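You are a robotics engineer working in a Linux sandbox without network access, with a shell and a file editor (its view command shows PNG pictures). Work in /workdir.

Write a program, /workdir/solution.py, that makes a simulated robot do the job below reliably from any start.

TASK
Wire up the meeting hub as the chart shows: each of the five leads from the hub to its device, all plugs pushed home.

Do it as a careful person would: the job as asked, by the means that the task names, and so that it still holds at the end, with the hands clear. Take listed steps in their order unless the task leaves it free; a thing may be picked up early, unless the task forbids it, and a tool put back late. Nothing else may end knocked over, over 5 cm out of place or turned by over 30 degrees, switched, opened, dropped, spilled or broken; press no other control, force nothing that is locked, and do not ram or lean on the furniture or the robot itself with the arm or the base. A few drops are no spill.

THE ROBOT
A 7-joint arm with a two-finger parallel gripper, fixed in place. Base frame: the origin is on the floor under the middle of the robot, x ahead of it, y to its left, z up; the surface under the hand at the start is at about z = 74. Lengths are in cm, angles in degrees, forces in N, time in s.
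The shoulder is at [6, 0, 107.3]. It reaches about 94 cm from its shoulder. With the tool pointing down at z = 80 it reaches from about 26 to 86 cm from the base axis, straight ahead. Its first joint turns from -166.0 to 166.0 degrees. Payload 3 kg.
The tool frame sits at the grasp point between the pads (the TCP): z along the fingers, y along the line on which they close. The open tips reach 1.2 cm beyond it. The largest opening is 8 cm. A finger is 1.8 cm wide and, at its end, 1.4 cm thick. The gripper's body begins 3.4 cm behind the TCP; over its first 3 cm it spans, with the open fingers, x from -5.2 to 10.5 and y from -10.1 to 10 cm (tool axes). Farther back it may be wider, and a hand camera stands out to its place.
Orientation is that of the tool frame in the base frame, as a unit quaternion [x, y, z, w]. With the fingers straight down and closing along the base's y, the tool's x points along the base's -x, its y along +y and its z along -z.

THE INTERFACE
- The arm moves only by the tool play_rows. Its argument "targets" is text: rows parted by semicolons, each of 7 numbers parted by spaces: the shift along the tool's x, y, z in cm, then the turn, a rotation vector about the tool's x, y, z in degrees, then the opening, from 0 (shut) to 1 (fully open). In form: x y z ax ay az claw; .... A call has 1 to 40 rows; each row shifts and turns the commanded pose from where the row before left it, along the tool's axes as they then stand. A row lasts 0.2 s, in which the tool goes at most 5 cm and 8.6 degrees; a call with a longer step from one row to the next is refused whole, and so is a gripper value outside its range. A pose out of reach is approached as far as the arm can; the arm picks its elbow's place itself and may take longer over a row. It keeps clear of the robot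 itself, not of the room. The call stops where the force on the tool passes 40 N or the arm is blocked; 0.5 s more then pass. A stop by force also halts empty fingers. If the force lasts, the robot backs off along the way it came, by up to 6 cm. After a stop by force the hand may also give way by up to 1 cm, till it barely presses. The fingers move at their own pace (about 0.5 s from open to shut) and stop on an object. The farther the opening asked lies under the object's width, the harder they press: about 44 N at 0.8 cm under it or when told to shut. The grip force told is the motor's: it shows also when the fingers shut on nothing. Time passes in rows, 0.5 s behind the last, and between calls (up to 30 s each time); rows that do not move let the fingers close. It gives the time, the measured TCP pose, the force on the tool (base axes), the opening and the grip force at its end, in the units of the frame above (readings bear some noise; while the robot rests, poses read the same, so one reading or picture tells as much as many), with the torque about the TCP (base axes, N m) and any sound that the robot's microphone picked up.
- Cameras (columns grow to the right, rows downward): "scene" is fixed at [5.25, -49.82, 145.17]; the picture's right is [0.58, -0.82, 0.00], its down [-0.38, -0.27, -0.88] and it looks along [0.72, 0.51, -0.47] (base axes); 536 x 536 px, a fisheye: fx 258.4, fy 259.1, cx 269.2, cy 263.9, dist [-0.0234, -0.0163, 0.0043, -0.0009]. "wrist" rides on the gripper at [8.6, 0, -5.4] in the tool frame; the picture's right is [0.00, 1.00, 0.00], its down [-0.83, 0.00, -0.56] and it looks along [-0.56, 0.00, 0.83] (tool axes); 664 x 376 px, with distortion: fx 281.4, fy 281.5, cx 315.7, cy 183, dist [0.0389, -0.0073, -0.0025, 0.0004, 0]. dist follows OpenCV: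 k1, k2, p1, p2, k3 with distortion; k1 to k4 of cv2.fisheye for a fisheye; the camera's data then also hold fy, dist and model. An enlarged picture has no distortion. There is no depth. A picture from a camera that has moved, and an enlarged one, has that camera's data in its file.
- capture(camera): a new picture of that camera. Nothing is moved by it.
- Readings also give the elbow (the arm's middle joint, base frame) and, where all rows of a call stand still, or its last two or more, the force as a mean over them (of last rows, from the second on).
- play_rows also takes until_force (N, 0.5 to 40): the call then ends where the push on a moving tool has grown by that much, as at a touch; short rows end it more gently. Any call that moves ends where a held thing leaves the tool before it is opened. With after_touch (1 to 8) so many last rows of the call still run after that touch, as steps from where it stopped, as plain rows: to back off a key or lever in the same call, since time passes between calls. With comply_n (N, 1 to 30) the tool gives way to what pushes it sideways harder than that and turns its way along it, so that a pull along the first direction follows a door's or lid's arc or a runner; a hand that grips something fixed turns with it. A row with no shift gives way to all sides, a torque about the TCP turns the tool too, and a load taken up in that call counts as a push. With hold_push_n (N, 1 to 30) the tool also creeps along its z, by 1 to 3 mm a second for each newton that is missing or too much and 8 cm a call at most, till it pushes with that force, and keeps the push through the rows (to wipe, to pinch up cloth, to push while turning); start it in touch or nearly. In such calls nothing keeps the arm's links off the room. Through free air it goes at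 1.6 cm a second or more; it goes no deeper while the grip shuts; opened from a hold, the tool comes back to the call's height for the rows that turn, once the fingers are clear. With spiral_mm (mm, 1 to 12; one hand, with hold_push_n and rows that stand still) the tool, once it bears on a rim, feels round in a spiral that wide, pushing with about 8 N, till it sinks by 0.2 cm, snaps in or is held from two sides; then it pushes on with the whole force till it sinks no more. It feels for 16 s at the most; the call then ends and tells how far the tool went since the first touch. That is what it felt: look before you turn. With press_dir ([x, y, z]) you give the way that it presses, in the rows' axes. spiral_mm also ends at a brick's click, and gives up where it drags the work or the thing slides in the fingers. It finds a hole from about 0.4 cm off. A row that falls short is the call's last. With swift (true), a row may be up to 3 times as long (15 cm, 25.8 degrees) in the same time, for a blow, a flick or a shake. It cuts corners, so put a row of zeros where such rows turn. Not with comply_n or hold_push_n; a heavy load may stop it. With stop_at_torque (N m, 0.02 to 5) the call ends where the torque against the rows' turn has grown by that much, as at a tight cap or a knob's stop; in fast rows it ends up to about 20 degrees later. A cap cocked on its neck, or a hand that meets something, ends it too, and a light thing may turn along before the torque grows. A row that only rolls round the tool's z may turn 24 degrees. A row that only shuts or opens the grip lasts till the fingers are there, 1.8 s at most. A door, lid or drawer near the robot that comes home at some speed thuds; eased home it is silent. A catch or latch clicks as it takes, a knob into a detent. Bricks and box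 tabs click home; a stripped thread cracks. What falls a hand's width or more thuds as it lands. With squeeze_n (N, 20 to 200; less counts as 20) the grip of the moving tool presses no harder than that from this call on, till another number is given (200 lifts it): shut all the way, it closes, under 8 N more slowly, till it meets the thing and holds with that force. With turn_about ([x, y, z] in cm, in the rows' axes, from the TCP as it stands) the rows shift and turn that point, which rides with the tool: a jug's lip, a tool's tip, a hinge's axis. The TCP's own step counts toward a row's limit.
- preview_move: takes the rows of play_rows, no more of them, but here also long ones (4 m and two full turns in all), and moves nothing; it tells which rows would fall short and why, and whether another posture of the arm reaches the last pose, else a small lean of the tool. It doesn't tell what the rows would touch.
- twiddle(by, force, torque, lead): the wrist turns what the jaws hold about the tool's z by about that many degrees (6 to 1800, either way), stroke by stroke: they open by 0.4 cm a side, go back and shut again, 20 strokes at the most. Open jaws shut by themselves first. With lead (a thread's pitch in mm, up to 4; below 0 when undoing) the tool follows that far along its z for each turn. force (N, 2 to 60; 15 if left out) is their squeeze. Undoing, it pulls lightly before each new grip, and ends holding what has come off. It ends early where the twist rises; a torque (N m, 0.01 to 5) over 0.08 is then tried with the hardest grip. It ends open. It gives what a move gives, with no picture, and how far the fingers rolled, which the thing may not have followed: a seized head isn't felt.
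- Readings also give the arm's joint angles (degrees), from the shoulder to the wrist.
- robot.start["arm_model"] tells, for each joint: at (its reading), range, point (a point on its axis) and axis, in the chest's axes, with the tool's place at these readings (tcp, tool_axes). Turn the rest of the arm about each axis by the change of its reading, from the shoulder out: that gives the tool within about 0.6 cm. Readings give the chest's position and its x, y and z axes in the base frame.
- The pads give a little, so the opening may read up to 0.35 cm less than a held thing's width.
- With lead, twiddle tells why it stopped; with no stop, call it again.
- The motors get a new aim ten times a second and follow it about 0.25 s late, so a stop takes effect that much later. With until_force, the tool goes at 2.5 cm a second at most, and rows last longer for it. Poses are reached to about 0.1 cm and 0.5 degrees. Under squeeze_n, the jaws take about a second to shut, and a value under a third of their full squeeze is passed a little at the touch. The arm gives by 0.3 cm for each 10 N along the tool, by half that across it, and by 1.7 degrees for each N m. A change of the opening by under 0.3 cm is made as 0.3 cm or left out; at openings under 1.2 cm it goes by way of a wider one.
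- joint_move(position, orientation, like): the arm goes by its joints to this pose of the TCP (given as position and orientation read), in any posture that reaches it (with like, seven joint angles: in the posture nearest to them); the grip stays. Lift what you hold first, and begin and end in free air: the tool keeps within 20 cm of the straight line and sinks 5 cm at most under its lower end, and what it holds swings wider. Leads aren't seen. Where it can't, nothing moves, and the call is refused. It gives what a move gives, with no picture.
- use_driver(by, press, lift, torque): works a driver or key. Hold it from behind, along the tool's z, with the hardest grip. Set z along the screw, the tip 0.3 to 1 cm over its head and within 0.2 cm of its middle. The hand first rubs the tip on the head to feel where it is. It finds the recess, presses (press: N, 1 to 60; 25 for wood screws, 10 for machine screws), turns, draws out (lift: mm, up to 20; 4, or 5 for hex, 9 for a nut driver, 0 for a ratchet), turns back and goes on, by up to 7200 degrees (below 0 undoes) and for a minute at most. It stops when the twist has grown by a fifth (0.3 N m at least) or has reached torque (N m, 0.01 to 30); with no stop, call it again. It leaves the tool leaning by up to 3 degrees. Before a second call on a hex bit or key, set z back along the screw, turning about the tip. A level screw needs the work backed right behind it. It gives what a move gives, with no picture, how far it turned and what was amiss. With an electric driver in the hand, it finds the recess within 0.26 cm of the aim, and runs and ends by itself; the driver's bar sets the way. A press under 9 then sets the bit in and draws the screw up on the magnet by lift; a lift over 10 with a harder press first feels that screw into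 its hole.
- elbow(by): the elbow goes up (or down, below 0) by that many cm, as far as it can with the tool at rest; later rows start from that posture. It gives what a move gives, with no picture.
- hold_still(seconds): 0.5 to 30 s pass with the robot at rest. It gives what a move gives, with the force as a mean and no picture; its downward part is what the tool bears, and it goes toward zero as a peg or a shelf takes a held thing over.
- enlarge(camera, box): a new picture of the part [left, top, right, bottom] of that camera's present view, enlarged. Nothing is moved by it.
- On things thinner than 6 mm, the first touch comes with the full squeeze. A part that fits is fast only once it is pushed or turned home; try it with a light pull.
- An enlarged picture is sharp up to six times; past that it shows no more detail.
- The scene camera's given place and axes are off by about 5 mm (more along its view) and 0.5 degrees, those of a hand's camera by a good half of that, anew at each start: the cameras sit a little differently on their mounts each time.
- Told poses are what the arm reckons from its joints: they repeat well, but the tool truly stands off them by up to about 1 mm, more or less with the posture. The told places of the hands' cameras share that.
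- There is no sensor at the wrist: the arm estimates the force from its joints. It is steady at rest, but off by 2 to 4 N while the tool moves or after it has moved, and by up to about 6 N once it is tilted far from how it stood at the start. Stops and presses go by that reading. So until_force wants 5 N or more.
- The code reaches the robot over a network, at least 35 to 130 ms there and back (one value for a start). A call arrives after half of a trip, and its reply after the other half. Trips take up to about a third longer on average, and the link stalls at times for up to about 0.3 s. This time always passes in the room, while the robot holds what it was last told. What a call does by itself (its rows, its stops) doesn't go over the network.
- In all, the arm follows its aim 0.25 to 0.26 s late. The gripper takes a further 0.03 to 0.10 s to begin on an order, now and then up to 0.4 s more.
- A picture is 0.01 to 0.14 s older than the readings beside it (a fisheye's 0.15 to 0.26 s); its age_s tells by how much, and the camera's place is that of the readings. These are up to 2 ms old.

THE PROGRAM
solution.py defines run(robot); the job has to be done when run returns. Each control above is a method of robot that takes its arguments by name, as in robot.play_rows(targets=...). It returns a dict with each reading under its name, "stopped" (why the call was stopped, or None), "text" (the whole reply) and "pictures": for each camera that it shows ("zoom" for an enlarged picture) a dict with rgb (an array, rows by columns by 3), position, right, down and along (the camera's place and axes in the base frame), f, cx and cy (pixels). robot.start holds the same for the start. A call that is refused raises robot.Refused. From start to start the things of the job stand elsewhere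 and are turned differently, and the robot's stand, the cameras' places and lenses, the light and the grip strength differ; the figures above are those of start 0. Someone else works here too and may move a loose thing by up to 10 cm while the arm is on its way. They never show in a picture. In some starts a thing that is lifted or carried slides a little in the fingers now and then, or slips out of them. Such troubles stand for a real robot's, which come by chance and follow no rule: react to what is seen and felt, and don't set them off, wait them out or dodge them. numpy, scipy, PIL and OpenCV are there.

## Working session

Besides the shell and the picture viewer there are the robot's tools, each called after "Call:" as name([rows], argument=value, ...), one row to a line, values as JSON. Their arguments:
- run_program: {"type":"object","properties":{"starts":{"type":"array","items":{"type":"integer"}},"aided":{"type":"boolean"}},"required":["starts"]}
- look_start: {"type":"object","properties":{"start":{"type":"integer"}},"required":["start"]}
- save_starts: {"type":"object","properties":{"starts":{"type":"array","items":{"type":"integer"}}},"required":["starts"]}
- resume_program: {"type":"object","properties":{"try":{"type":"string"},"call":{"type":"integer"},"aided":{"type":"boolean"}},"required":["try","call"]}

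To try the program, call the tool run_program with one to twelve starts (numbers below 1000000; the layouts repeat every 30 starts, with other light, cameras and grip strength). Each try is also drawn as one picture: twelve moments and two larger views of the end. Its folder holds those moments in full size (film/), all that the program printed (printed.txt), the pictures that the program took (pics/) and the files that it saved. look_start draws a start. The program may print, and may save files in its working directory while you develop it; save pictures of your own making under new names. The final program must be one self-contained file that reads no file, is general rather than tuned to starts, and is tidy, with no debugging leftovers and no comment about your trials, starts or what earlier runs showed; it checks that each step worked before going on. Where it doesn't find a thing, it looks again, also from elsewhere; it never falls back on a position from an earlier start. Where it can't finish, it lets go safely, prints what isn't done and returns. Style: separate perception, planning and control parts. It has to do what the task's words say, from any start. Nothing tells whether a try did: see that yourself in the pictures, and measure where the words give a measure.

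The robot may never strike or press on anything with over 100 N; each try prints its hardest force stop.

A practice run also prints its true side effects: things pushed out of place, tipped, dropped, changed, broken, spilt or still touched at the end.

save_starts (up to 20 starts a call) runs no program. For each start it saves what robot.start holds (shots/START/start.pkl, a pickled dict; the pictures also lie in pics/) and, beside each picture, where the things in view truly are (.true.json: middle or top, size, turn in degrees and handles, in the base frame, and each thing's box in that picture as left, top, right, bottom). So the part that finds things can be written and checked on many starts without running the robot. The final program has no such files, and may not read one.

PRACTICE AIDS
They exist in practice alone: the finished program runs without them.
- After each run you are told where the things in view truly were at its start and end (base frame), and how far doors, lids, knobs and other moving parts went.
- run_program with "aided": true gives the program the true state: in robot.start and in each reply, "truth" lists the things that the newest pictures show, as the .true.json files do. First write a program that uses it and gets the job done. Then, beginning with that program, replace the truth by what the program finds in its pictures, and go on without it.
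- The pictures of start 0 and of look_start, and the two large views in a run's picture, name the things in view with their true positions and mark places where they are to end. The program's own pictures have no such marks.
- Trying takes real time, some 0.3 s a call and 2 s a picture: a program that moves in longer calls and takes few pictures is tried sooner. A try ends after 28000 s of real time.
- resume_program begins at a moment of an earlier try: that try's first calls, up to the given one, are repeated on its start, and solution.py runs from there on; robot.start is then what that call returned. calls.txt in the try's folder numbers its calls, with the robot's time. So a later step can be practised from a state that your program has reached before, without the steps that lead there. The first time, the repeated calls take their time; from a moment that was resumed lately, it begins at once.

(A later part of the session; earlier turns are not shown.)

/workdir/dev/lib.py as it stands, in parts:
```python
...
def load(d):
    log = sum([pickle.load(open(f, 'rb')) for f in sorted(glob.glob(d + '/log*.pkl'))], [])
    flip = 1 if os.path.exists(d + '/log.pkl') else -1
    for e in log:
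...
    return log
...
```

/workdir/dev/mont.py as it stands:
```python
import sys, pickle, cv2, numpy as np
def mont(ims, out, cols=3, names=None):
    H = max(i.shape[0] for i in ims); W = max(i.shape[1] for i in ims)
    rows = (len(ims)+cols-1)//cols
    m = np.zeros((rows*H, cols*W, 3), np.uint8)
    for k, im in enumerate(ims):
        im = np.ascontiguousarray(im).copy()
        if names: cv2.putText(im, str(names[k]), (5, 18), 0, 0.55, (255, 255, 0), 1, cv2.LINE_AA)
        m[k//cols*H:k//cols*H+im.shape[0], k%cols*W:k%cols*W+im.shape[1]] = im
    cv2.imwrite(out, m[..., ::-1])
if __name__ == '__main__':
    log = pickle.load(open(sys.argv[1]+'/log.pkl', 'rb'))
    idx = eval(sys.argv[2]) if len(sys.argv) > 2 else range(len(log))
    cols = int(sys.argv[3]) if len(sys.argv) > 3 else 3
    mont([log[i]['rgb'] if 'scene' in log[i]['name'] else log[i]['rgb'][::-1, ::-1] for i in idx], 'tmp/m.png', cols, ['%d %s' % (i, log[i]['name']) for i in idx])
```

```bash
cd /workdir && cat dev/tail.py dev/lib.py dev/ed.py dev/show.py && ls runs runs/* | head -80
```

```text
# ---- development recorder (not part of the final program)
import pickle as _pickle, sys as _sys, traceback as _tb, time as _time
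_LOG, _NOTES, _TAG, _STATE = [], open('notes.txt', 'w'), [''], {'calls': 0, 't': 0}
def note(*a):
    print('[%d %.0fs]' % (_STATE['calls'], _STATE['t']), *a, file=_NOTES, flush=True)
def tag(t): _TAG[0] = t
_look = Arm.look
def _logged_look(self, at=None):
    v = _look(self, at)
    _LOG.append(dict(png=cv2.imencode('.jpg', v.rgb[..., ::-1], [cv2.IMWRITE_JPEG_QUALITY, 96, cv2.IMWRITE_JPEG_SAMPLING_FACTOR, cv2.IMWRITE_JPEG_SAMPLING_FACTOR_444])[1], at=v.camera.at, axes=v.camera.axes, focal=v.focal, centre=v.centre, dist=v.distortion,
                     name=_TAG[0] or _sys._getframe(1).f_code.co_name, tool=(self.pose.at, self.pose.axes), width=self.width, bench=(self.bench.at, self.bench.axes),
                     cam=(self.camera_on_tool.at, self.camera_on_tool.axes), truth=_STATE.get('truth'), call=_STATE['calls'], mount=(self.mount.at, self.mount.axes), joints=self.reading['joint angles']))
    return v
Arm.look = _logged_look
class _Robot:
    def __init__(s, r): s._r = r; s.start = r.start; s.Refused = r.Refused
    def __getattr__(s, name):
        f = getattr(s._r, name)
        def g(**k):
            _STATE['calls'] += 1
            r = f(**k)
            _STATE['t'] = r.get('t', _STATE['t'])
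            if 'truth' in r: _STATE['truth'] = r['truth']
            if name not in ('capture', 'enlarge'):
                print(_STATE['calls'], name, {a: b for a, b in k.items() if a != 'targets'}, k.get('targets', '').count(';') + 1, '|', ' | '.join(l for l in r['text'].split('\n') if not l.startswith(('chest', 'elbow', 'orient', 'ft_'))), file=_CALLS, flush=True)
            return r
        return g
_CALLS = open('replies.txt', 'w')
_run = run
def run(robot):
    t0 = _time.time()
    try: _run(_Robot(robot))
    except Exception: note(_tb.format_exc()); print('CRASH', _tb.format_exc()[-300:])
    finally:
        [_pickle.dump(_LOG[i:i + 100], open('log%02d.pkl' % (i // 100), 'wb')) for i in range(0, min(len(_LOG), 300), 100)]; note('wall', round(_time.time() - t0), 'cpu', round(_time.process_time()))
import glob, sys, pickle, os
_ns = globals()
for _f in sorted(glob.glob('/workdir/src/*.py')):
    exec(compile(open(_f).read(), _f, 'exec'), _ns)
sys.path.insert(0, '/workdir/dev')
from mont import mont
def load(d):
    log = sum([pickle.load(open(f, 'rb')) for f in sorted(glob.glob(d + '/log*.pkl'))], [])
    flip = 1 if os.path.exists(d + '/log.pkl') else -1
    for e in log:
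        e['view'] = View(np.ascontiguousarray(cv2.imdecode(e.pop('png'), cv2.IMREAD_COLOR)[..., ::flip]), Pose(e['at'], e['axes']), e['focal'], e['centre'], e['dist'])
        e['tool'] = Pose(*e['tool']); e['bench'] = Pose(*e['bench']); e['cam'] = Pose(*e['cam']); e['mount'] = Pose(*e.get('mount', (np.zeros(3), np.eye(3))))
    return log
def rundir(s):
    return sorted(glob.glob('/workdir/runs/*_start%s' % s))[-1] if isinstance(s, int) or s.isdigit() else s
def note(*a): print(*a, end=" | ")
PAL = dict(red=(255,40,40), orange=(255,150,0), green=(0,220,0), white=(255,255,255), yellow=(240,240,0))
def draw_map(t, k=1):
    im = np.zeros(t.table.shape + (3,), np.uint8); im[t.table] = (40,50,80)
    for c, m in t.leads.items(): im[m] = PAL[c]
    return cv2.resize(im[::-1, ::-1], None, fx=k, fy=k, interpolation=cv2.INTER_NEAREST)
def map_px(t, p, k=1):
    c = (np.asarray(p)[..., :2] - t.low) / t.STEP
    return np.round((np.array(t.table.shape) - 0.5 - c)[..., ::-1] * k).astype(np.int32)
def true_plugs(e):
    out = []
    for th in e['truth'] or []:
        if th['name'].endswith('plug'):
            c = th['name'].split()[0]; h = th['yaw'] + 90
            p = Pose(np.array(th['centre']) + direction(h) * (1.0 - LEADS[c].tip) / 2, turn(Z, h))
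            out.append((c, e['bench'].inverse() @ p, th))
    return out
def sub(p, *pairs):
    p='/workdir/src/'+p; s=open(p).read()
    for a,b in zip(pairs[::2],pairs[1::2]):
        assert s.count(a)==1,(p,a,s.count(a))
        s=s.replace(a,b)
    open(p,'w').write(s)
def between(p, a, b, new):
    p='/workdir/src/'+p; s=open(p).read()
    i=s.index(a); j=s.index(b,i+1) if b else len(s)
    open(p,'w').write(s[:i]+new+s[j:])
from lib import *
log = load(rundir(sys.argv[1]))
if len(sys.argv) == 2: print(' '.join('%d:%s@%d' % (i, e['name'], e['call']) for i, e in enumerate(log)))
else:
    idx = eval(sys.argv[2]); idx = [i for i, e in enumerate(log) if e['name'] == idx] if isinstance(idx, str) else list(idx)
    sc = float(sys.argv[4]) if len(sys.argv) > 4 else 1
    mont([cv2.resize(log[i]['view'].rgb[::-1, ::-1], None, fx=sc, fy=sc, interpolation=cv2.INTER_AREA) for i in idx], '/workdir/tmp/m.png', int(sys.argv[3]) if len(sys.argv) > 3 else 3, ['%d %s @%d' % (i, log[i]['name'], log[i]['call']) for i in idx])
runs:
002_start1
004_start0
005_start0
006_start0
007_start121
007_start123
007_start125
007_start129
007_start132
007_start137
007_start139
007_start140
007_start143
007_start144
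007_start146
007_start149
008_start132
008_start143
009_start132
010_start132
011_start132
011_start143
012_start132
013_start132
013_start137
014_start180
014_start181
014_start194
014_start199
014_start200
014_start202

runs/002_start1:
pics

runs/004_start0:
calls.txt
film.png
log.pkl
printed.txt
solution.py

runs/005_start0:
calls.txt
film.png
log.pkl
printed.txt
solution.py

runs/006_start0:
calls.txt
film.png
log.pkl
printed.txt
solution.py

runs/007_start121:
calls.txt
film.png
log.pkl
printed.txt
solution.py

runs/007_start123:
calls.txt
film.png
log.pkl
printed.txt
solution.py

runs/007_start125:
calls.txt
film.png
log.pkl
printed.txt
solution.py

runs/007_start129:
calls.txt
```

```bash
cd /workdir && cat src/b_sockets.py src/c_chart.py src/d_leads.py
```

```text
# ======================================================================================
# Perception: sockets, camera mount and chart
# ======================================================================================

def ordered_corners(quad):
    """Corners of a level quadrilateral in a hand picture, which stands on its head:
    top left, top right, bottom right and bottom left as a person facing it would name them."""
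    quad = quad[np.argsort(np.arctan2(*(quad - quad.mean(axis=0)).T[::-1]))]
    sides = np.roll(quad, -1, axis=0) - quad
    return np.roll(quad, -int(np.argmin(sides[:, 0] / np.linalg.norm(sides, axis=1))), axis=0)


def holed_quadrilaterals(mask, least_area):
    """Corners of the four-sided blobs of a mask that have holes in them."""
    contours, tree = cv2.findContours(mask.astype(np.uint8), cv2.RETR_CCOMP,
                                      cv2.CHAIN_APPROX_NONE)
    for contour, (_, _, child, parent) in zip(contours, tree[0] if contours else []):
        area = cv2.contourArea(contour)
        if parent >= 0 or child < 0 or area < least_area:
            continue
        hull = cv2.convexHull(contour)
        if len(hull) < 4:
            continue
        quad = cv2.approxPolyN(hull, 4).reshape(-1, 2).astype(np.float32)
        if len(quad) == 4 and area > 0.85 * cv2.contourArea(quad):
            yield ordered_corners(quad)


def find_plates(view, table_z):
    """Rough poses of the socket plates in a view; a pose's x points into the socket."""
    grey, plates = cv2.GaussianBlur(view.grey, (0, 0), 0.7), []
    middle = table_z + SOCKET_HEIGHT
    for level in (35, 45, 58, 75, 95, 120, 150, 185):
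        for quad in holed_quadrilaterals(grey > level, 80):
            top = view.hit(quad[:2], Z * (middle + PLATE[1] / 2), Z)
            foot = view.hit(quad[:1:-1], Z * (middle - PLATE[1] / 2), Z)
            left, right = (top + foot) / 2
            centre, across = (left + right) / 2, left - right
            if (abs(np.linalg.norm(across) - PLATE[0]) < 0.5
                    and np.linalg.norm((top - foot).mean(axis=0)[:2]) < 0.9
                    and view.camera.local(centre)[2] > 0
                    and all(np.linalg.norm(centre - p.at) > 1.5 for p in plates)):
                plates.append(Pose(centre, turn(Z, heading_of(across) - 90)))
    return plates


def line_up(plates):
    """The plates that stand in one row, from left to right, merged and turned with the row. If
    there are too many, those seen most often."""
    places, best = np.array([p.at for p in plates]).reshape(-1, 3), []
    headings = np.array([p.heading for p in plates])
    for first in places:
        for second in places[np.linalg.norm(places - first, axis=1) > 8]:
            heading = heading_of(second - first) - 90
            members = np.flatnonzero((np.abs((places - first) @ direction(heading)) < 1.2)
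                                     & (np.abs(wrapped(headings - heading)) < 25))
            if len(members) > len(best):
                best, rough = members, heading
    if len(best) == 0:
        return []
    axes = row_axes(places[best], rough)
    places = places[best][np.argsort(-places[best] @ axes[:, 1])]
    gaps = np.flatnonzero(np.linalg.norm(np.diff(places, axis=0), axis=1) > 2.5)
    groups = np.split(places, gaps + 1)
    surest = np.argsort([-len(group) for group in groups])[:2 * len(LEADS)]
    return [Pose(np.median(groups[i], axis=0), axes) for i in sorted(surest)]


def row_axes(places, rough_heading):
    """Level axes whose y runs along the line through the places."""
    local = places @ turn(Z, rough_heading)
    slope = np.polyfit(local[:, 1], local[:, 0], 1)[0]
    return turn(Z, rough_heading - np.degrees(np.arctan(slope)))


def edge_offsets(image, pixels, normals, reach):
    """How far along each normal the image falls most steeply, and how steeply."""
    steps = np.arange(-reach - 1, reach + 1.01, 0.5)
    profile = sample_pixels(image, pixels[:, None] + steps[None, :, None] * normals[:, None])
    fall = -ndimage.gaussian_filter1d(profile, 2.0, axis=1, order=1, mode="nearest")
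    peak = np.argmax(fall[:, 2:-2], axis=1) + 2
    before, at, after = (fall[np.arange(len(peak)), peak + k] for k in (-1, 0, 1))
    shift = np.clip((before - after) / np.minimum(2 * (before - 2 * at + after), -1e-9), -1, 1)
    return steps[peak] + 0.5 * shift, at


def fit_outline(view, image, outline, start, spread, reaches):
    """Move a model until its outline lies on the falling edges of an image.

    `outline(numbers)` gives a function that places the outline's points for any numbers, and
    the outward normals in the picture. `spread` tells how far the numbers may be from `start`,
    `reaches` how many pixels each round searches. Gives the numbers and the share of the
    outline that was found.
    """
    numbers = start = np.array(start, float)
    for reach in reaches:
        points, normals = outline(numbers)
        pixels = view.project(points(numbers))
        offsets, steepness = edge_offsets(image, pixels, normals, reach)
        good = view.sees(points(numbers)) & (steepness > 0.3 * np.percentile(steepness, 70))
        weights = np.minimum(steepness / (np.percentile(steepness, 70) + 1e-6), 1)[good]
        edges = pixels + offsets[:, None] * normals

        def misses(trial):
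            return ((view.project(points(trial)) - edges) * normals).sum(axis=1)[good]

        def costs(trial):
            scale = max(0.7, reach / 6)
            robust = scale * np.sqrt(np.log1p((misses(trial) / scale) ** 2))
            return np.r_[weights * robust * np.sign(misses(trial)), (trial - start) / spread]

        numbers = least_squares(costs, numbers, x_scale=spread, max_nfev=15).x
    return numbers, float((np.abs(misses(numbers)) < 1.5).sum() / len(good))


def outward_normals(tangents, pixels):
    normals = tangents[:, ::-1] * [1, -1] / np.linalg.norm(tangents, axis=1, keepdims=True)
    return normals * np.sign((normals * (pixels - pixels.mean(axis=0))).sum(axis=1))[:, None]


def measure_plate(view, guess, doubt, depth_doubt=None):
    """The exact pose of the plate that stands within `doubt` of `guess`; None if not seen."""
    right, step, border = -guess.axes[:, 1], 0.05, 0.2
    if not view.sees(rectangle(guess.at, right, -Z, PLATE)).all():
        return None
    grey = view.sample(view.grey, patch(guess.at, right, -Z, np.add(PLATE, 2 * (doubt + border)),
                                        step))
    model = np.pad(np.ones([round(s / step) for s in PLATE[::-1]], np.float32), round(border / step))
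    match = cv2.matchTemplate(np.sqrt(grey), model, cv2.TM_CCOEFF_NORMED)
    across, down = np.array(cv2.minMaxLoc(match)[3]) * step - doubt
    guess = guess.shifted(across * right - down * Z)

    corners = rectangle(guess.at, right, -Z, PLATE)
    if not view.sees(corners).all():
        return None
    shares = np.linspace(0.1, 0.9, 12)[:, None]
    sides = list(zip(corners, np.roll(corners, -1, axis=0)))
    rim = np.vstack([a + shares * (b - a) for a, b in sides])
    tangents = np.vstack([np.tile(view.project(b) - view.project(a), (len(shares), 1))
                          for a, b in sides])
    normals = outward_normals(tangents, view.project(rim))
    reach = max(4.0, 0.15 * view.focal[0] / view.camera.local(guess.at)[2])
    shift, share = fit_outline(view, view.grey,
                               lambda _: (lambda s: rim + guess.axes @ s, normals), np.zeros(3),
                               np.array([depth_doubt or doubt, doubt, doubt]), (reach, 3, 3))
    return guess.shifted(guess.axes @ shift) if share > 0.65 else None


def hole_kind(view, plate):
    """The kind of plug that fits a plate's hole."""
    step = 0.02
    grey = view.sample(view.grey, patch(plate.at, -plate.axes[:, 1], -Z, (2.2, 1.5), step))
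    dark = grey < (np.percentile(grey, 1) + np.median(grey)) / 2
    size = np.array([dark.sum(axis=1).max(), dark.sum(axis=0).max()]) * step
    return min(LEADS.values(), key=lambda kind: np.linalg.norm(size - kind.hole))


def calibrate_mount(sightings, places):
    """How the hand camera truly sits, relative to its told pose.

    A sighting is (told camera pose, number of a plate, its middle as that camera saw it).
    Gives the correction and the typical miss in cm.
    """
    def misses(numbers):
        mount, plates = small_pose(numbers), numbers[6:].reshape(-1, 3)
        result = []
        for camera, index, seen in sightings:
            q = (camera @ mount).local(plates[index])
            result += list(q[:2] - seen[:2] * q[2] / seen[2])
        return np.array(result)

    spread = np.array([0.3, 0.3, 0.4, 0.4, 0.4, 0.4])
    numbers = least_squares(lambda n: np.r_[misses(n) / 0.03, n[:6] / spread],
                            np.r_[np.zeros(6), np.ravel(places)], loss="soft_l1").x
    return small_pose(numbers), float(np.median(np.abs(misses(numbers))))



CHART_HUES = {"red": (-20, 12), "orange": (14, 37), "yellow": (39, 65), "green": (95, 165)}


def hue_of(rgb):
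    """Hue in degrees from -60 to 300, so that the reds lie together."""
    return (cv2.cvtColor(np.float32(rgb), cv2.COLOR_RGB2HSV)[..., 0] + 60) % 360 - 60


def word_in(grey, ground):
    """The light word on a dark ground, cut out and scaled so that words can be compared by
    their dot product; None if there is none."""
    if ground.sum() < 50:
        return None
    dark, light = np.percentile(grey[ground], (20, 98))
    ink = ground & (grey > (dark + light) / 2)
    if light < 1.5 * dark or ink.sum() < 20:
        return None
    rows = np.flatnonzero(ink.sum(axis=1) > 0.2 * ink.sum(axis=1).max())
    columns = np.flatnonzero(ink[rows[0]:rows[-1] + 1].sum(axis=0) > 1)
    if len(columns) == 0:
        return None
    word = cv2.resize(grey[rows[0]:rows[-1] + 1, columns[0]:columns[-1] + 1], (96, 20),
                      interpolation=cv2.INTER_AREA)
    word = cv2.GaussianBlur(word, (0, 0), 1.3).ravel()
    return (word - word.mean()) / (np.linalg.norm(word - word.mean()) + 1e-6)


def socket_label(view, plate):
    """The word printed above a socket's plate."""
    grey = view.sample(view.grey, patch(plate.at + 1.75 * Z, -plate.axes[:, 1], -Z, (4.3, 1.25),
                                        0.02))
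    return word_in(grey, np.ones(grey.shape, bool))


def chart_lines(view, region):
    """The two ends, left and right, of each coloured line drawn on light paper. `region` is an
    upright grid of points near the chart, and the ends lie in its plane."""
    rgb = np.float32(view.sample(view.rgb, region))
    hue, value = hue_of(rgb), rgb.max(axis=2)
    saturation = np.ptp(rgb, axis=2) / (value + 1)
    paper = (saturation < 0.25) & (value > 0.6 * np.percentile(value, 95))
    step, lines = np.linalg.norm(region[0, 1] - region[0, 0]), {}
    for colour, (low, high) in CHART_HUES.items():
        mask = np.uint8((hue > low) & (hue < high) & (saturation > 0.42) & (value > 50))
        mask = cv2.morphologyEx(mask, cv2.MORPH_CLOSE, np.ones((1, int(2.5 / step) | 1)))
        count, labels, stats, _ = cv2.connectedComponentsWithStats(mask)
        for label in np.argsort(-stats[1:, cv2.CC_STAT_WIDTH])[:3] + 1:
            rows, columns = np.nonzero(labels == label)
            length = stats[label, cv2.CC_STAT_WIDTH]
            if length * step < 8:
                continue
            line = np.poly1d(np.polyfit(columns, rows, 1))
            span = np.linspace(columns.min(), columns.max(), 21).astype(int)
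            beside = [paper[np.clip(line(span[4:-4]) + k * length, 0, len(paper) - 1).astype(int),
                            span[4:-4]].mean() for k in (-0.07, 0.07)]
            if np.std(rows - line(columns)) < 0.04 * length and np.mean(beside) > 0.5:
                lines[colour] = [region[0, c] - Z * step * line(c) for c in span[[0, -1]]]
                break
    return lines


def chart_labels(view, left, right):
    """The words in the dark fields at the left and the right end of a line on the chart. Each
    is read at many slants, since the chart may lean."""
    length, words = np.linalg.norm(right - left), ([], [])
    along = (right - left) / length
    for readings, centre in zip(words, (left - 0.33 * length * along, right + 0.33 * length * along)):
        for slant in np.linspace(-0.6, 0.6, 13):
            grey = view.sample(view.grey, patch(centre, along, slant * along - Z,
                                                (0.66 * length, 0.17 * length), length / 400))
            dark = np.uint8(grey < np.mean(np.percentile(grey, (10, 97))))
            contours = cv2.findContours(dark, cv2.RETR_EXTERNAL, cv2.CHAIN_APPROX_SIMPLE)[0]
            ground = np.zeros_like(dark)
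            if contours:
                cv2.fillConvexPoly(ground, cv2.convexHull(max(contours, key=cv2.contourArea)), 1)
            word = word_in(grey, cv2.erode(ground, np.ones((9, 9))) > 0)
            readings += [] if word is None else [word]
    return words


# ======================================================================================
# Perception: leads and plugs
# ======================================================================================

def sort_colours(rgb, seen):
    """Masks of the bare table and of each lead's colour in a picture of the table top.

    Colours are taken relative to the table round about, which cancels shadows and colour cast.
    """
    rgb = rgb.astype(np.float32) + 1
    relative = rgb / np.median(rgb[seen], axis=0).astype(np.float32)
    light = relative.mean(axis=2)
    bare = seen & (np.ptp(relative, axis=2) < 0.22 * light) & (light > 0.4) & (light < 1.7)
    weight = cv2.blur(bare.astype(np.float32), (41, 41)) + 1e-3
    relative /= ((cv2.blur(light * bare, (41, 41)) + 1e-3) / weight)[..., None]
    hue, chroma, peak = hue_of(relative), np.ptp(relative, axis=2), relative.max(axis=2)
    white = (relative.min(axis=2) > 1.15) & (peak > 1.6) & (chroma < 0.55 * peak)
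    warm = ~white & (chroma > 0.65) & (chroma > 0.45 * peak)
    masks = {"red": warm & (hue > -20) & (hue <= 13),
             "orange": warm & (hue > 13) & (hue <= 30),
             "yellow": warm & (hue > 30) & (hue <= 60),
             "green": (chroma > 0.27) & (hue > 80) & (hue < 150),
             "white": white}
    return bare, {colour: mask & seen for colour, mask in masks.items()}


def without_specks(mask, least_cells):
    _, labels, stats, _ = cv2.connectedComponentsWithStats(mask.astype(np.uint8))
    return mask & (stats[:, cv2.CC_STAT_AREA] >= least_cells)[labels]


def disc(radius):
    return cv2.getStructuringElement(cv2.MORPH_ELLIPSE, (2 * radius + 1, 2 * radius + 1))


def morphed(mask, operation, radius):
    return cv2.morphologyEx(mask.astype(np.uint8), operation, disc(radius)).astype(bool)


def beside_fingers(view, points):
    """Which points the open fingers don't hide."""
    q = view.camera.local(points)
    return (q[..., 1] < 0.24 * q[..., 2]) | (np.abs(q[..., 0]) < 0.3 * q[..., 2])


class TableMap:
    """The table before the sockets as seen from above, with a mask for each lead."""

    STEP = 0.1
    HEIGHT = 0.5        # of the plane that the pictures are laid on

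    def __init__(self, right, left, depth=33.0):
        self.low = np.array([-depth, right])
        xs, ys = np.arange(-depth, -0.15, self.STEP), np.arange(right, left, self.STEP)
        self.points = np.stack(np.meshgrid(xs, ys, [self.HEIGHT], indexing="ij"), -1)[:, :, 0]
        shape = self.points.shape[:2]
        self.aside = np.full(shape, np.inf)     # how far from the side each cell was seen
        self.bare, self.table = np.zeros(shape, bool), np.zeros(shape, bool)
        self.leads = {colour: np.zeros(shape, bool) for colour in COLOURS}

    def add(self, view, overrule=False):
        """Take what a view shows more squarely than those before it, or all that it shows."""
        seen = view.sees(self.points) & beside_fingers(view, self.points)
        aside = np.abs(self.points[..., 1] - view.camera.at[1])
        better = seen & (overrule | (aside < self.aside))
        if not better.any():
            return
        bare, masks = sort_colours(view.sample(view.rgb, self.points), seen)
        self.aside[better], self.bare[better] = aside[better], bare[better]
        cells = np.argwhere(without_specks(morphed(self.bare, cv2.MORPH_OPEN, 3), 400))
        if len(cells):
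            self.table = cv2.fillConvexPoly(np.zeros(seen.shape, np.uint8), cv2.convexHull(
                cells[:, ::-1].astype(np.int32)), 1).astype(bool)
        for colour in COLOURS:
            self.leads[colour][better] = without_specks(masks[colour] & self.table, 12)[better]

    def others(self, colour):
        return np.any([mask for name, mask in self.leads.items() if name != colour], axis=0)

    def read(self, layer, points):
        """A layer's values at points; zero outside the map."""
        cells = (np.asarray(points)[..., :2] - self.low) / self.STEP
        return ndimage.map_coordinates(np.asarray(layer, np.float32), np.moveaxis(cells, -1, 0),
                                       order=1)


def area(along, across, step=0.15):
    """Points that fill a level rectangle, given by its two ranges."""
    xs, ys = (np.linspace(a, b, int(round((b - a) / step)) + 1) for a, b in (along, across))
    return np.stack(np.meshgrid(xs, ys, [0.0]), -1).reshape(-1, 3)


def mirrored(points):
    return np.vstack([points, points * [1, -1, 1]])


def plug_template(kind, slack):
    """Points round the middle of a plug's body, and what its colour counts at each."""
    half, side = BODY_LENGTH / 2, kind.width / 2
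    parts = [(area((-half + 0.1, half - 0.1), (-side + 0.1, side - 0.1), 0.25), 1.0),
             (mirrored(area((-half, half), (side + slack / 2, side + slack / 2 + 0.3), 0.3)), -0.6),
             (area((half + slack, half + slack + 0.9), (-side, side), 0.3), -0.6),
             (mirrored(area((-half - slack - 0.5, -half - slack), (0.6, side + 0.1), 0.2)), -0.15),
             (area((-half - 2.0, -half - 0.4), (0, 0), 0.2), 0.2)]
    return (np.vstack([points for points, _ in parts]),
            np.concatenate([np.full(len(points), w / len(points)) for points, w in parts]))


def find_plugs(table, colour, slack):
    """Poses of the plugs of one colour, the clearest first. A plug's pose lies in the middle of
    its body, with x toward the tip. `slack` allows for the slant of the pictures."""
    kind, own, others = LEADS[colour], table.leads[colour], table.others(colour)
    points, weights = plug_template(kind, slack)
    covered = others & morphed(own, cv2.MORPH_CLOSE, 5)
    layer = cv2.GaussianBlur(np.float32(own | covered), (0, 0), 1.0)
    thick = cv2.blur(layer, (11, 11)) > 0.72

    def scores(places, heading):
        return table.read(layer, places[..., None, :] + points @ turn(Z, heading).T) @ weights

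    places, headings, plugs = table.points[::2, ::2][thick[::2, ::2]], np.arange(0, 360, 10), []
    rough = np.array([scores(places, heading) for heading in headings])
    while len(plugs) < 3 and rough.size and rough.max() > 0.6:
        row, column = np.unravel_index(np.argmax(rough), rough.shape)
        start = np.r_[places[column, :2], headings[row]]
        best = minimize(lambda n: -scores(np.r_[n[:2], 0], n[2]), start, method="Nelder-Mead",
                        options={"initial_simplex": start + np.diag([0.2, 0.2, 5, 0])[:, :3],
                                 "xatol": 0.02, "fatol": 1e-3})
        if -best.fun > 0.78:
            plugs.append(Pose(np.r_[best.x[:2], kind.height / 2], turn(Z, best.x[2])))
        rough[:, np.linalg.norm(places[:, :2] - best.x[:2], axis=1) < 1.3] = 0
    return [plug for i, plug in enumerate(plugs)
            if not any(np.all(np.abs(p.local(plug.at)[:2]) < (3, 1)) for p in plugs[:i])]


class Cord:
    """Ways along one lead on a map; they may pass under other leads and over short gaps."""

    COARSE = 2          # map cells a step

    def __init__(self, table, colour):
        own = table.leads[colour]
        region = morphed(own, cv2.MORPH_DILATE, 9)
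        _, labels = cv2.connectedComponents(region.astype(np.uint8))
        sizes = np.bincount(labels[own], minlength=labels.max() + 1)
        region &= (sizes >= 150)[labels]
        pick = np.s_[::self.COARSE, ::self.COARSE]
        region, middle = region[pick], cv2.GaussianBlur(np.float32(own), (0, 0), 1.5)[pick]
        index = np.cumsum(region).reshape(region.shape) - 1
        cells, cost = np.argwhere(region), 1 / (0.15 + middle[region])
        self.points, self.on_lead = table.points[pick][region], middle[region] > 0.45
        starts, ends, costs = [], [], []
        for step in ((0, 1), (1, 0), (1, 1), (1, -1)):
            near = cells + step
            inside = np.flatnonzero(np.all((near >= 0) & (near < region.shape), axis=1))
            inside = inside[region[tuple(near[inside].T)]]
            starts.append(inside)
            ends.append(index[tuple(near[inside].T)])
            costs.append(np.hypot(*step) * (cost[inside] + cost[ends[-1]]))
        self.graph = sparse.csr_matrix(
            (np.concatenate(costs), (np.concatenate(starts), np.concatenate(ends))),
            shape=(len(cells), len(cells)))

    def way_from(self, place):
        """Points along the lead from the part nearest to `place` to its far end."""
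        if not self.on_lead.any():
            return np.zeros((0, 3))
        apart = np.linalg.norm(self.points[:, :2] - place[:2], axis=1)
        first = int(np.argmin(np.where(self.on_lead, apart, np.inf)))
        cost, before = dijkstra(self.graph, False, first, return_predecessors=True)
        way = [int(np.argmax(np.where(self.on_lead & np.isfinite(cost), cost, -1)))]
        while way[-1] != first:
            way.append(before[way[-1]])
        return ndimage.gaussian_filter1d(self.points[way[::-1]], 1.5, axis=0, mode="nearest")

    def ends(self):
        """Both ends of each separate stretch of the lead."""
        _, pieces = connected_components(self.graph, directed=False)
        ends = []
        for piece in np.unique(pieces[self.on_lead]):
            way = self.way_from(self.way_from(self.points[self.on_lead & (pieces == piece)][0])[-1])
            ends += [way[0], way[-1]]
        return ends


def plug_corners(kind):
    """Points on the rounded corners of a plug's body, in the plug's own axes."""
    radius = 0.24
    signs = np.array([[x, y, z] for x in (-1, 1) for y in (-1, 1) for z in (-1, 1)])
    ball = np.array([turn(Z, a) @ turn(Y, -b) @ X for a in (0, 30, 60, 90) for b in (0, 30, 60, 90)])
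    core = np.array([BODY_LENGTH, kind.width, kind.height]) / 2 - radius
    return (signs[:, None] * (core + radius * ball)).reshape(-1, 3)


def colour_image(view, colour):
    """An image that is bright where a view shows one lead's colour."""
    red, green, blue = np.moveaxis(cv2.GaussianBlur(np.float32(view.rgb), (0, 0), 0.8), 2, 0)
    if colour == "white":
        return np.sqrt(np.minimum(red, blue))
    lead = green - (red + blue) / 2 if colour == "green" else red - blue
    return 100 * np.maximum(lead, 0) / (red + green + blue + 35)


def fit_plug(view, image, kind, guess, spread):
    """Fit a plug's body to its outline. `spread` tells how far it may be from `guess`, in
    shifts along and turns about its own axes. Gives the pose and the share of outline found."""
    corners, pixels_per_cm = plug_corners(kind), view.focal[0] / view.camera.local(guess.at)[2]

    def outline(numbers):
        pixels = view.project((guess @ small_pose(numbers)).place(corners))
        ring = ConvexHull(pixels).vertices
        ring = np.r_[ring, ring[0]]
        sides = np.diff(pixels[ring], axis=0)
        run = np.r_[0, np.cumsum(np.linalg.norm(sides, axis=1))]
        stations = np.linspace(0, run[-1], 120, endpoint=False)
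        rim = np.column_stack([np.interp(stations, run, corners[ring, k]) for k in range(3)])

        def points(trial):
            return (guess @ small_pose(trial)).place(rim)

        tangents = sides[np.searchsorted(run, stations, side="right") - 1]
        return points, outward_normals(tangents, view.project(points(numbers)))

    numbers, share = fit_outline(view, image, outline, np.zeros(6), np.array(spread),
                                 np.maximum(np.array([0.18, 0.08, 0.04]) * pixels_per_cm, 3))
    return guess @ small_pose(numbers), share


def find_held_plug(views, colour, guess):
    """The pose of a plug between the fingers, which may have slid from `guess`; None if it isn't
    there. The views differ only in what is behind the plug, so what they share is the plug."""
    image, best = np.min([colour_image(view, colour) for view in views], axis=0), (None, 0.37)
    for slides in (product((0, -0.2, 0.2), (0,)), product((0, -0.4, 0.4, -0.7), (0, -5, 5, -10, 10))):
        for up, pitch in slides:
            plug, share = fit_plug(views[0], image, LEADS[colour],
                                   guess @ small_pose([0, 0, up, 0, pitch, 0]),
                                   [0.04, 0.2, 0.2, 0.7, 1.0, 0.7])
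            score = share - 0.008 * abs(lean_for(plug) - lean_for(guess))
            best = max(best, (plug, score), key=lambda fit: fit[1])
        if best[1] > 0.52:
            break
    note('fit', round(best[1], 2))
    return best[0]


def gap_of_seated_plug(view, colour, seat):
    """How far a plug stands out of its socket, seen from above; None if no plug is there."""
    image, kind = colour_image(view, colour), LEADS[colour]
    fits = [fit_plug(view, image, kind, seat.shifted(-out * X), [0.4, 0.3, 0.05, 0.5, 0.5, 1.0])
            for out in np.arange(0, kind.tip, 0.3)]
    plug, share = max(fits, key=lambda fit: fit[1])
    top = patch(plug.at + kind.height / 2 * Z, X, Y, (BODY_LENGTH, 3 * kind.width), 0.1)
    left, middle, right = (np.median(part) for part in np.array_split(view.sample(image, top), 3))
    note('seated', colour, seat.local(plug.at).round(2), round(share, 2), np.round([left, middle, right], 1))
    if share > 0.5 and middle > 1.2 * max(left, right) + 2:
        return -float(seat.local(plug.at)[0])
    return None
```

```bash
cd /workdir && python - <<'E'
import pickle
s=pickle.load(open('shots/0/start.pkl','rb'))
print(s.keys())
print(s['arm_model'])
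print(s['text'])
E
ls runs/014_start181 runs/014_start199; grep -v preview runs/014_start199/replies.txt | sed -e 's/wrist_force.*joint/joint/' | cut -c1-260 | head -40
```

```text
dict_keys(['stopped', 'text', 't', 'position', 'orientation', 'wrist_force', 'ft_torque', 'gripper_width', 'grip_force', 'joint angles', 'elbow', 'chest position', 'chest axes', 'pictures', 'arm_model'])
{'at': [62.32, -13.08, -6.71, 134.88, -1.76, 58.12, 56.72], 'range': [[-164.0, 164.0], [-99.0, 99.0], [-164.0, 164.0], [6.0, 174.0], [-164.0, 164.0], [-33.0, 179.0], [-209.0, 119.0]], 'point': [[6.0, 0.0, 0.0], [6.0, 0.0, 0.0], [2.68, -6.33, 30.78], [7.24, 0.29, 32.63], [27.73, 31.05, 19.36], [27.73, 31.05, 19.36], [32.56, 38.41, 8.66]], 'axis': [[0.0, 0.0, 1.0], [-0.8856, 0.4645, 0.0], [-0.1051, -0.2004, 0.9741], [-0.8266, 0.5621, 0.0265], [0.4659, 0.71, -0.5281], [-0.8359, 0.5488, 0.0004], [-0.0003, 0.0002, -1.0]], 'slides': [False, False, False, False, False, False, False], 'tcp': [32.56, 38.41, -1.34], 'tool_axes': [[-1.0, 0.0001, 0.0003], [0.0001, 1.0, 0.0002], [-0.0003, 0.0002, -1.0]]}
t: 0.0
position: [32.59, 38.38, 106.0]
orientation: [0.0, 1.0, 0.0, 0.0]
wrist_force: [0.0, 0.0, 0.0]
ft_torque: [0.0, 0.0, 0.0]
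gripper_width: 8.0
grip_force: 0.1
joint angles: [62.3, -13.1, -6.7, 134.9, -1.8, 58.1, 56.7]
elbow: [7.2, 0.3, 139.89]
chest position: [0.0, -0.01, 107.3]
chest axes: [[1.0, -0.0004, 0.0], [0.0004, 1.0, 0.0], [0.0, 0.0, 1.0]]
runs/014_start181:
calls.txt
film.png
log00.pkl
notes.txt
printed.txt
replies.txt
solution.py

runs/014_start199:
calls.txt
film.png
log00.pkl
notes.txt
printed.txt
replies.txt
solution.py
1 play_rows {} 9 | t: 2.5 | position: [44.01, 0.08, 101.98] | joints allow a turn about the tool's z of: [160.0, -250.0]
5 play_rows {} 3 | t: 3.9 | position: [37.36, -0.1, 98.89] | joints allow a turn about the tool's z of: [130.0, -260.0]
6 elbow {'by': 15} 1 | t: 4.9 | position: [37.41, -0.11, 98.91] | joint angles: [9.5, -44.0, -12.5, 172.8, -13.0, 41.1, 8.4] | out of reach, approached as far as the arm can: row 1
8 play_rows {} 9 | t: 7.4 | position: [42.71, -2.63, 92.84] | joints allow a turn about the tool's z of: [140.0, -240.0]
9 elbow {'by': 15} 1 | t: 9.3 | position: [42.72, -2.61, 92.84] | joint angles: [-0.7, -17.2, -13.1, 164.1, 65.0, 36.8, -28.8] | out of reach, approached as far as the arm can: row 1
11 play_rows {} 9 | t: 11.8 | position: [46.34, 13.89, 93.67] | joints allow a turn about the tool's z of: [140.0, -230.0]
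13 play_rows {} 6 | t: 13.7 | position: [50.35, 5.4, 86.43] | joints allow a turn about the tool's z of: [20.0, -310.0]
15 play_rows {} 6 | t: 15.6 | position: [50.69, -0.01, 84.29] | joints allow a turn about the tool's z of: [50.0, -360.0]
17 play_rows {} 6 | t: 17.4 | position: [50.32, -5.55, 86.41] | joints allow a turn about the tool's z of: [50.0, -320.0]
19 play_rows {} 6 | t: 18.7 | position: [48.35, -9.76, 89.82] | joints allow a turn about the tool's z of: [0.0, -330.0]
20 play_rows {} 8 | t: 21.1 | position: [42.62, 2.38, 92.77] | joints allow a turn about the tool's z of: [0.0, -350.0]
21 elbow {'by': 15} 1 | t: 21.9 | position: [42.62, 2.36, 92.77] | joint angles: [102.1, 56.6, -94.3, 142.0, -139.4, -31.3, 119.9] | out of reach, approached as far as the arm can: row 1
23 play_rows {} 11 | t: 22.9 | position: [42.87, 3.27, 92.39] | joints allow a turn about the tool's z of: [0.0, -350.0]
```

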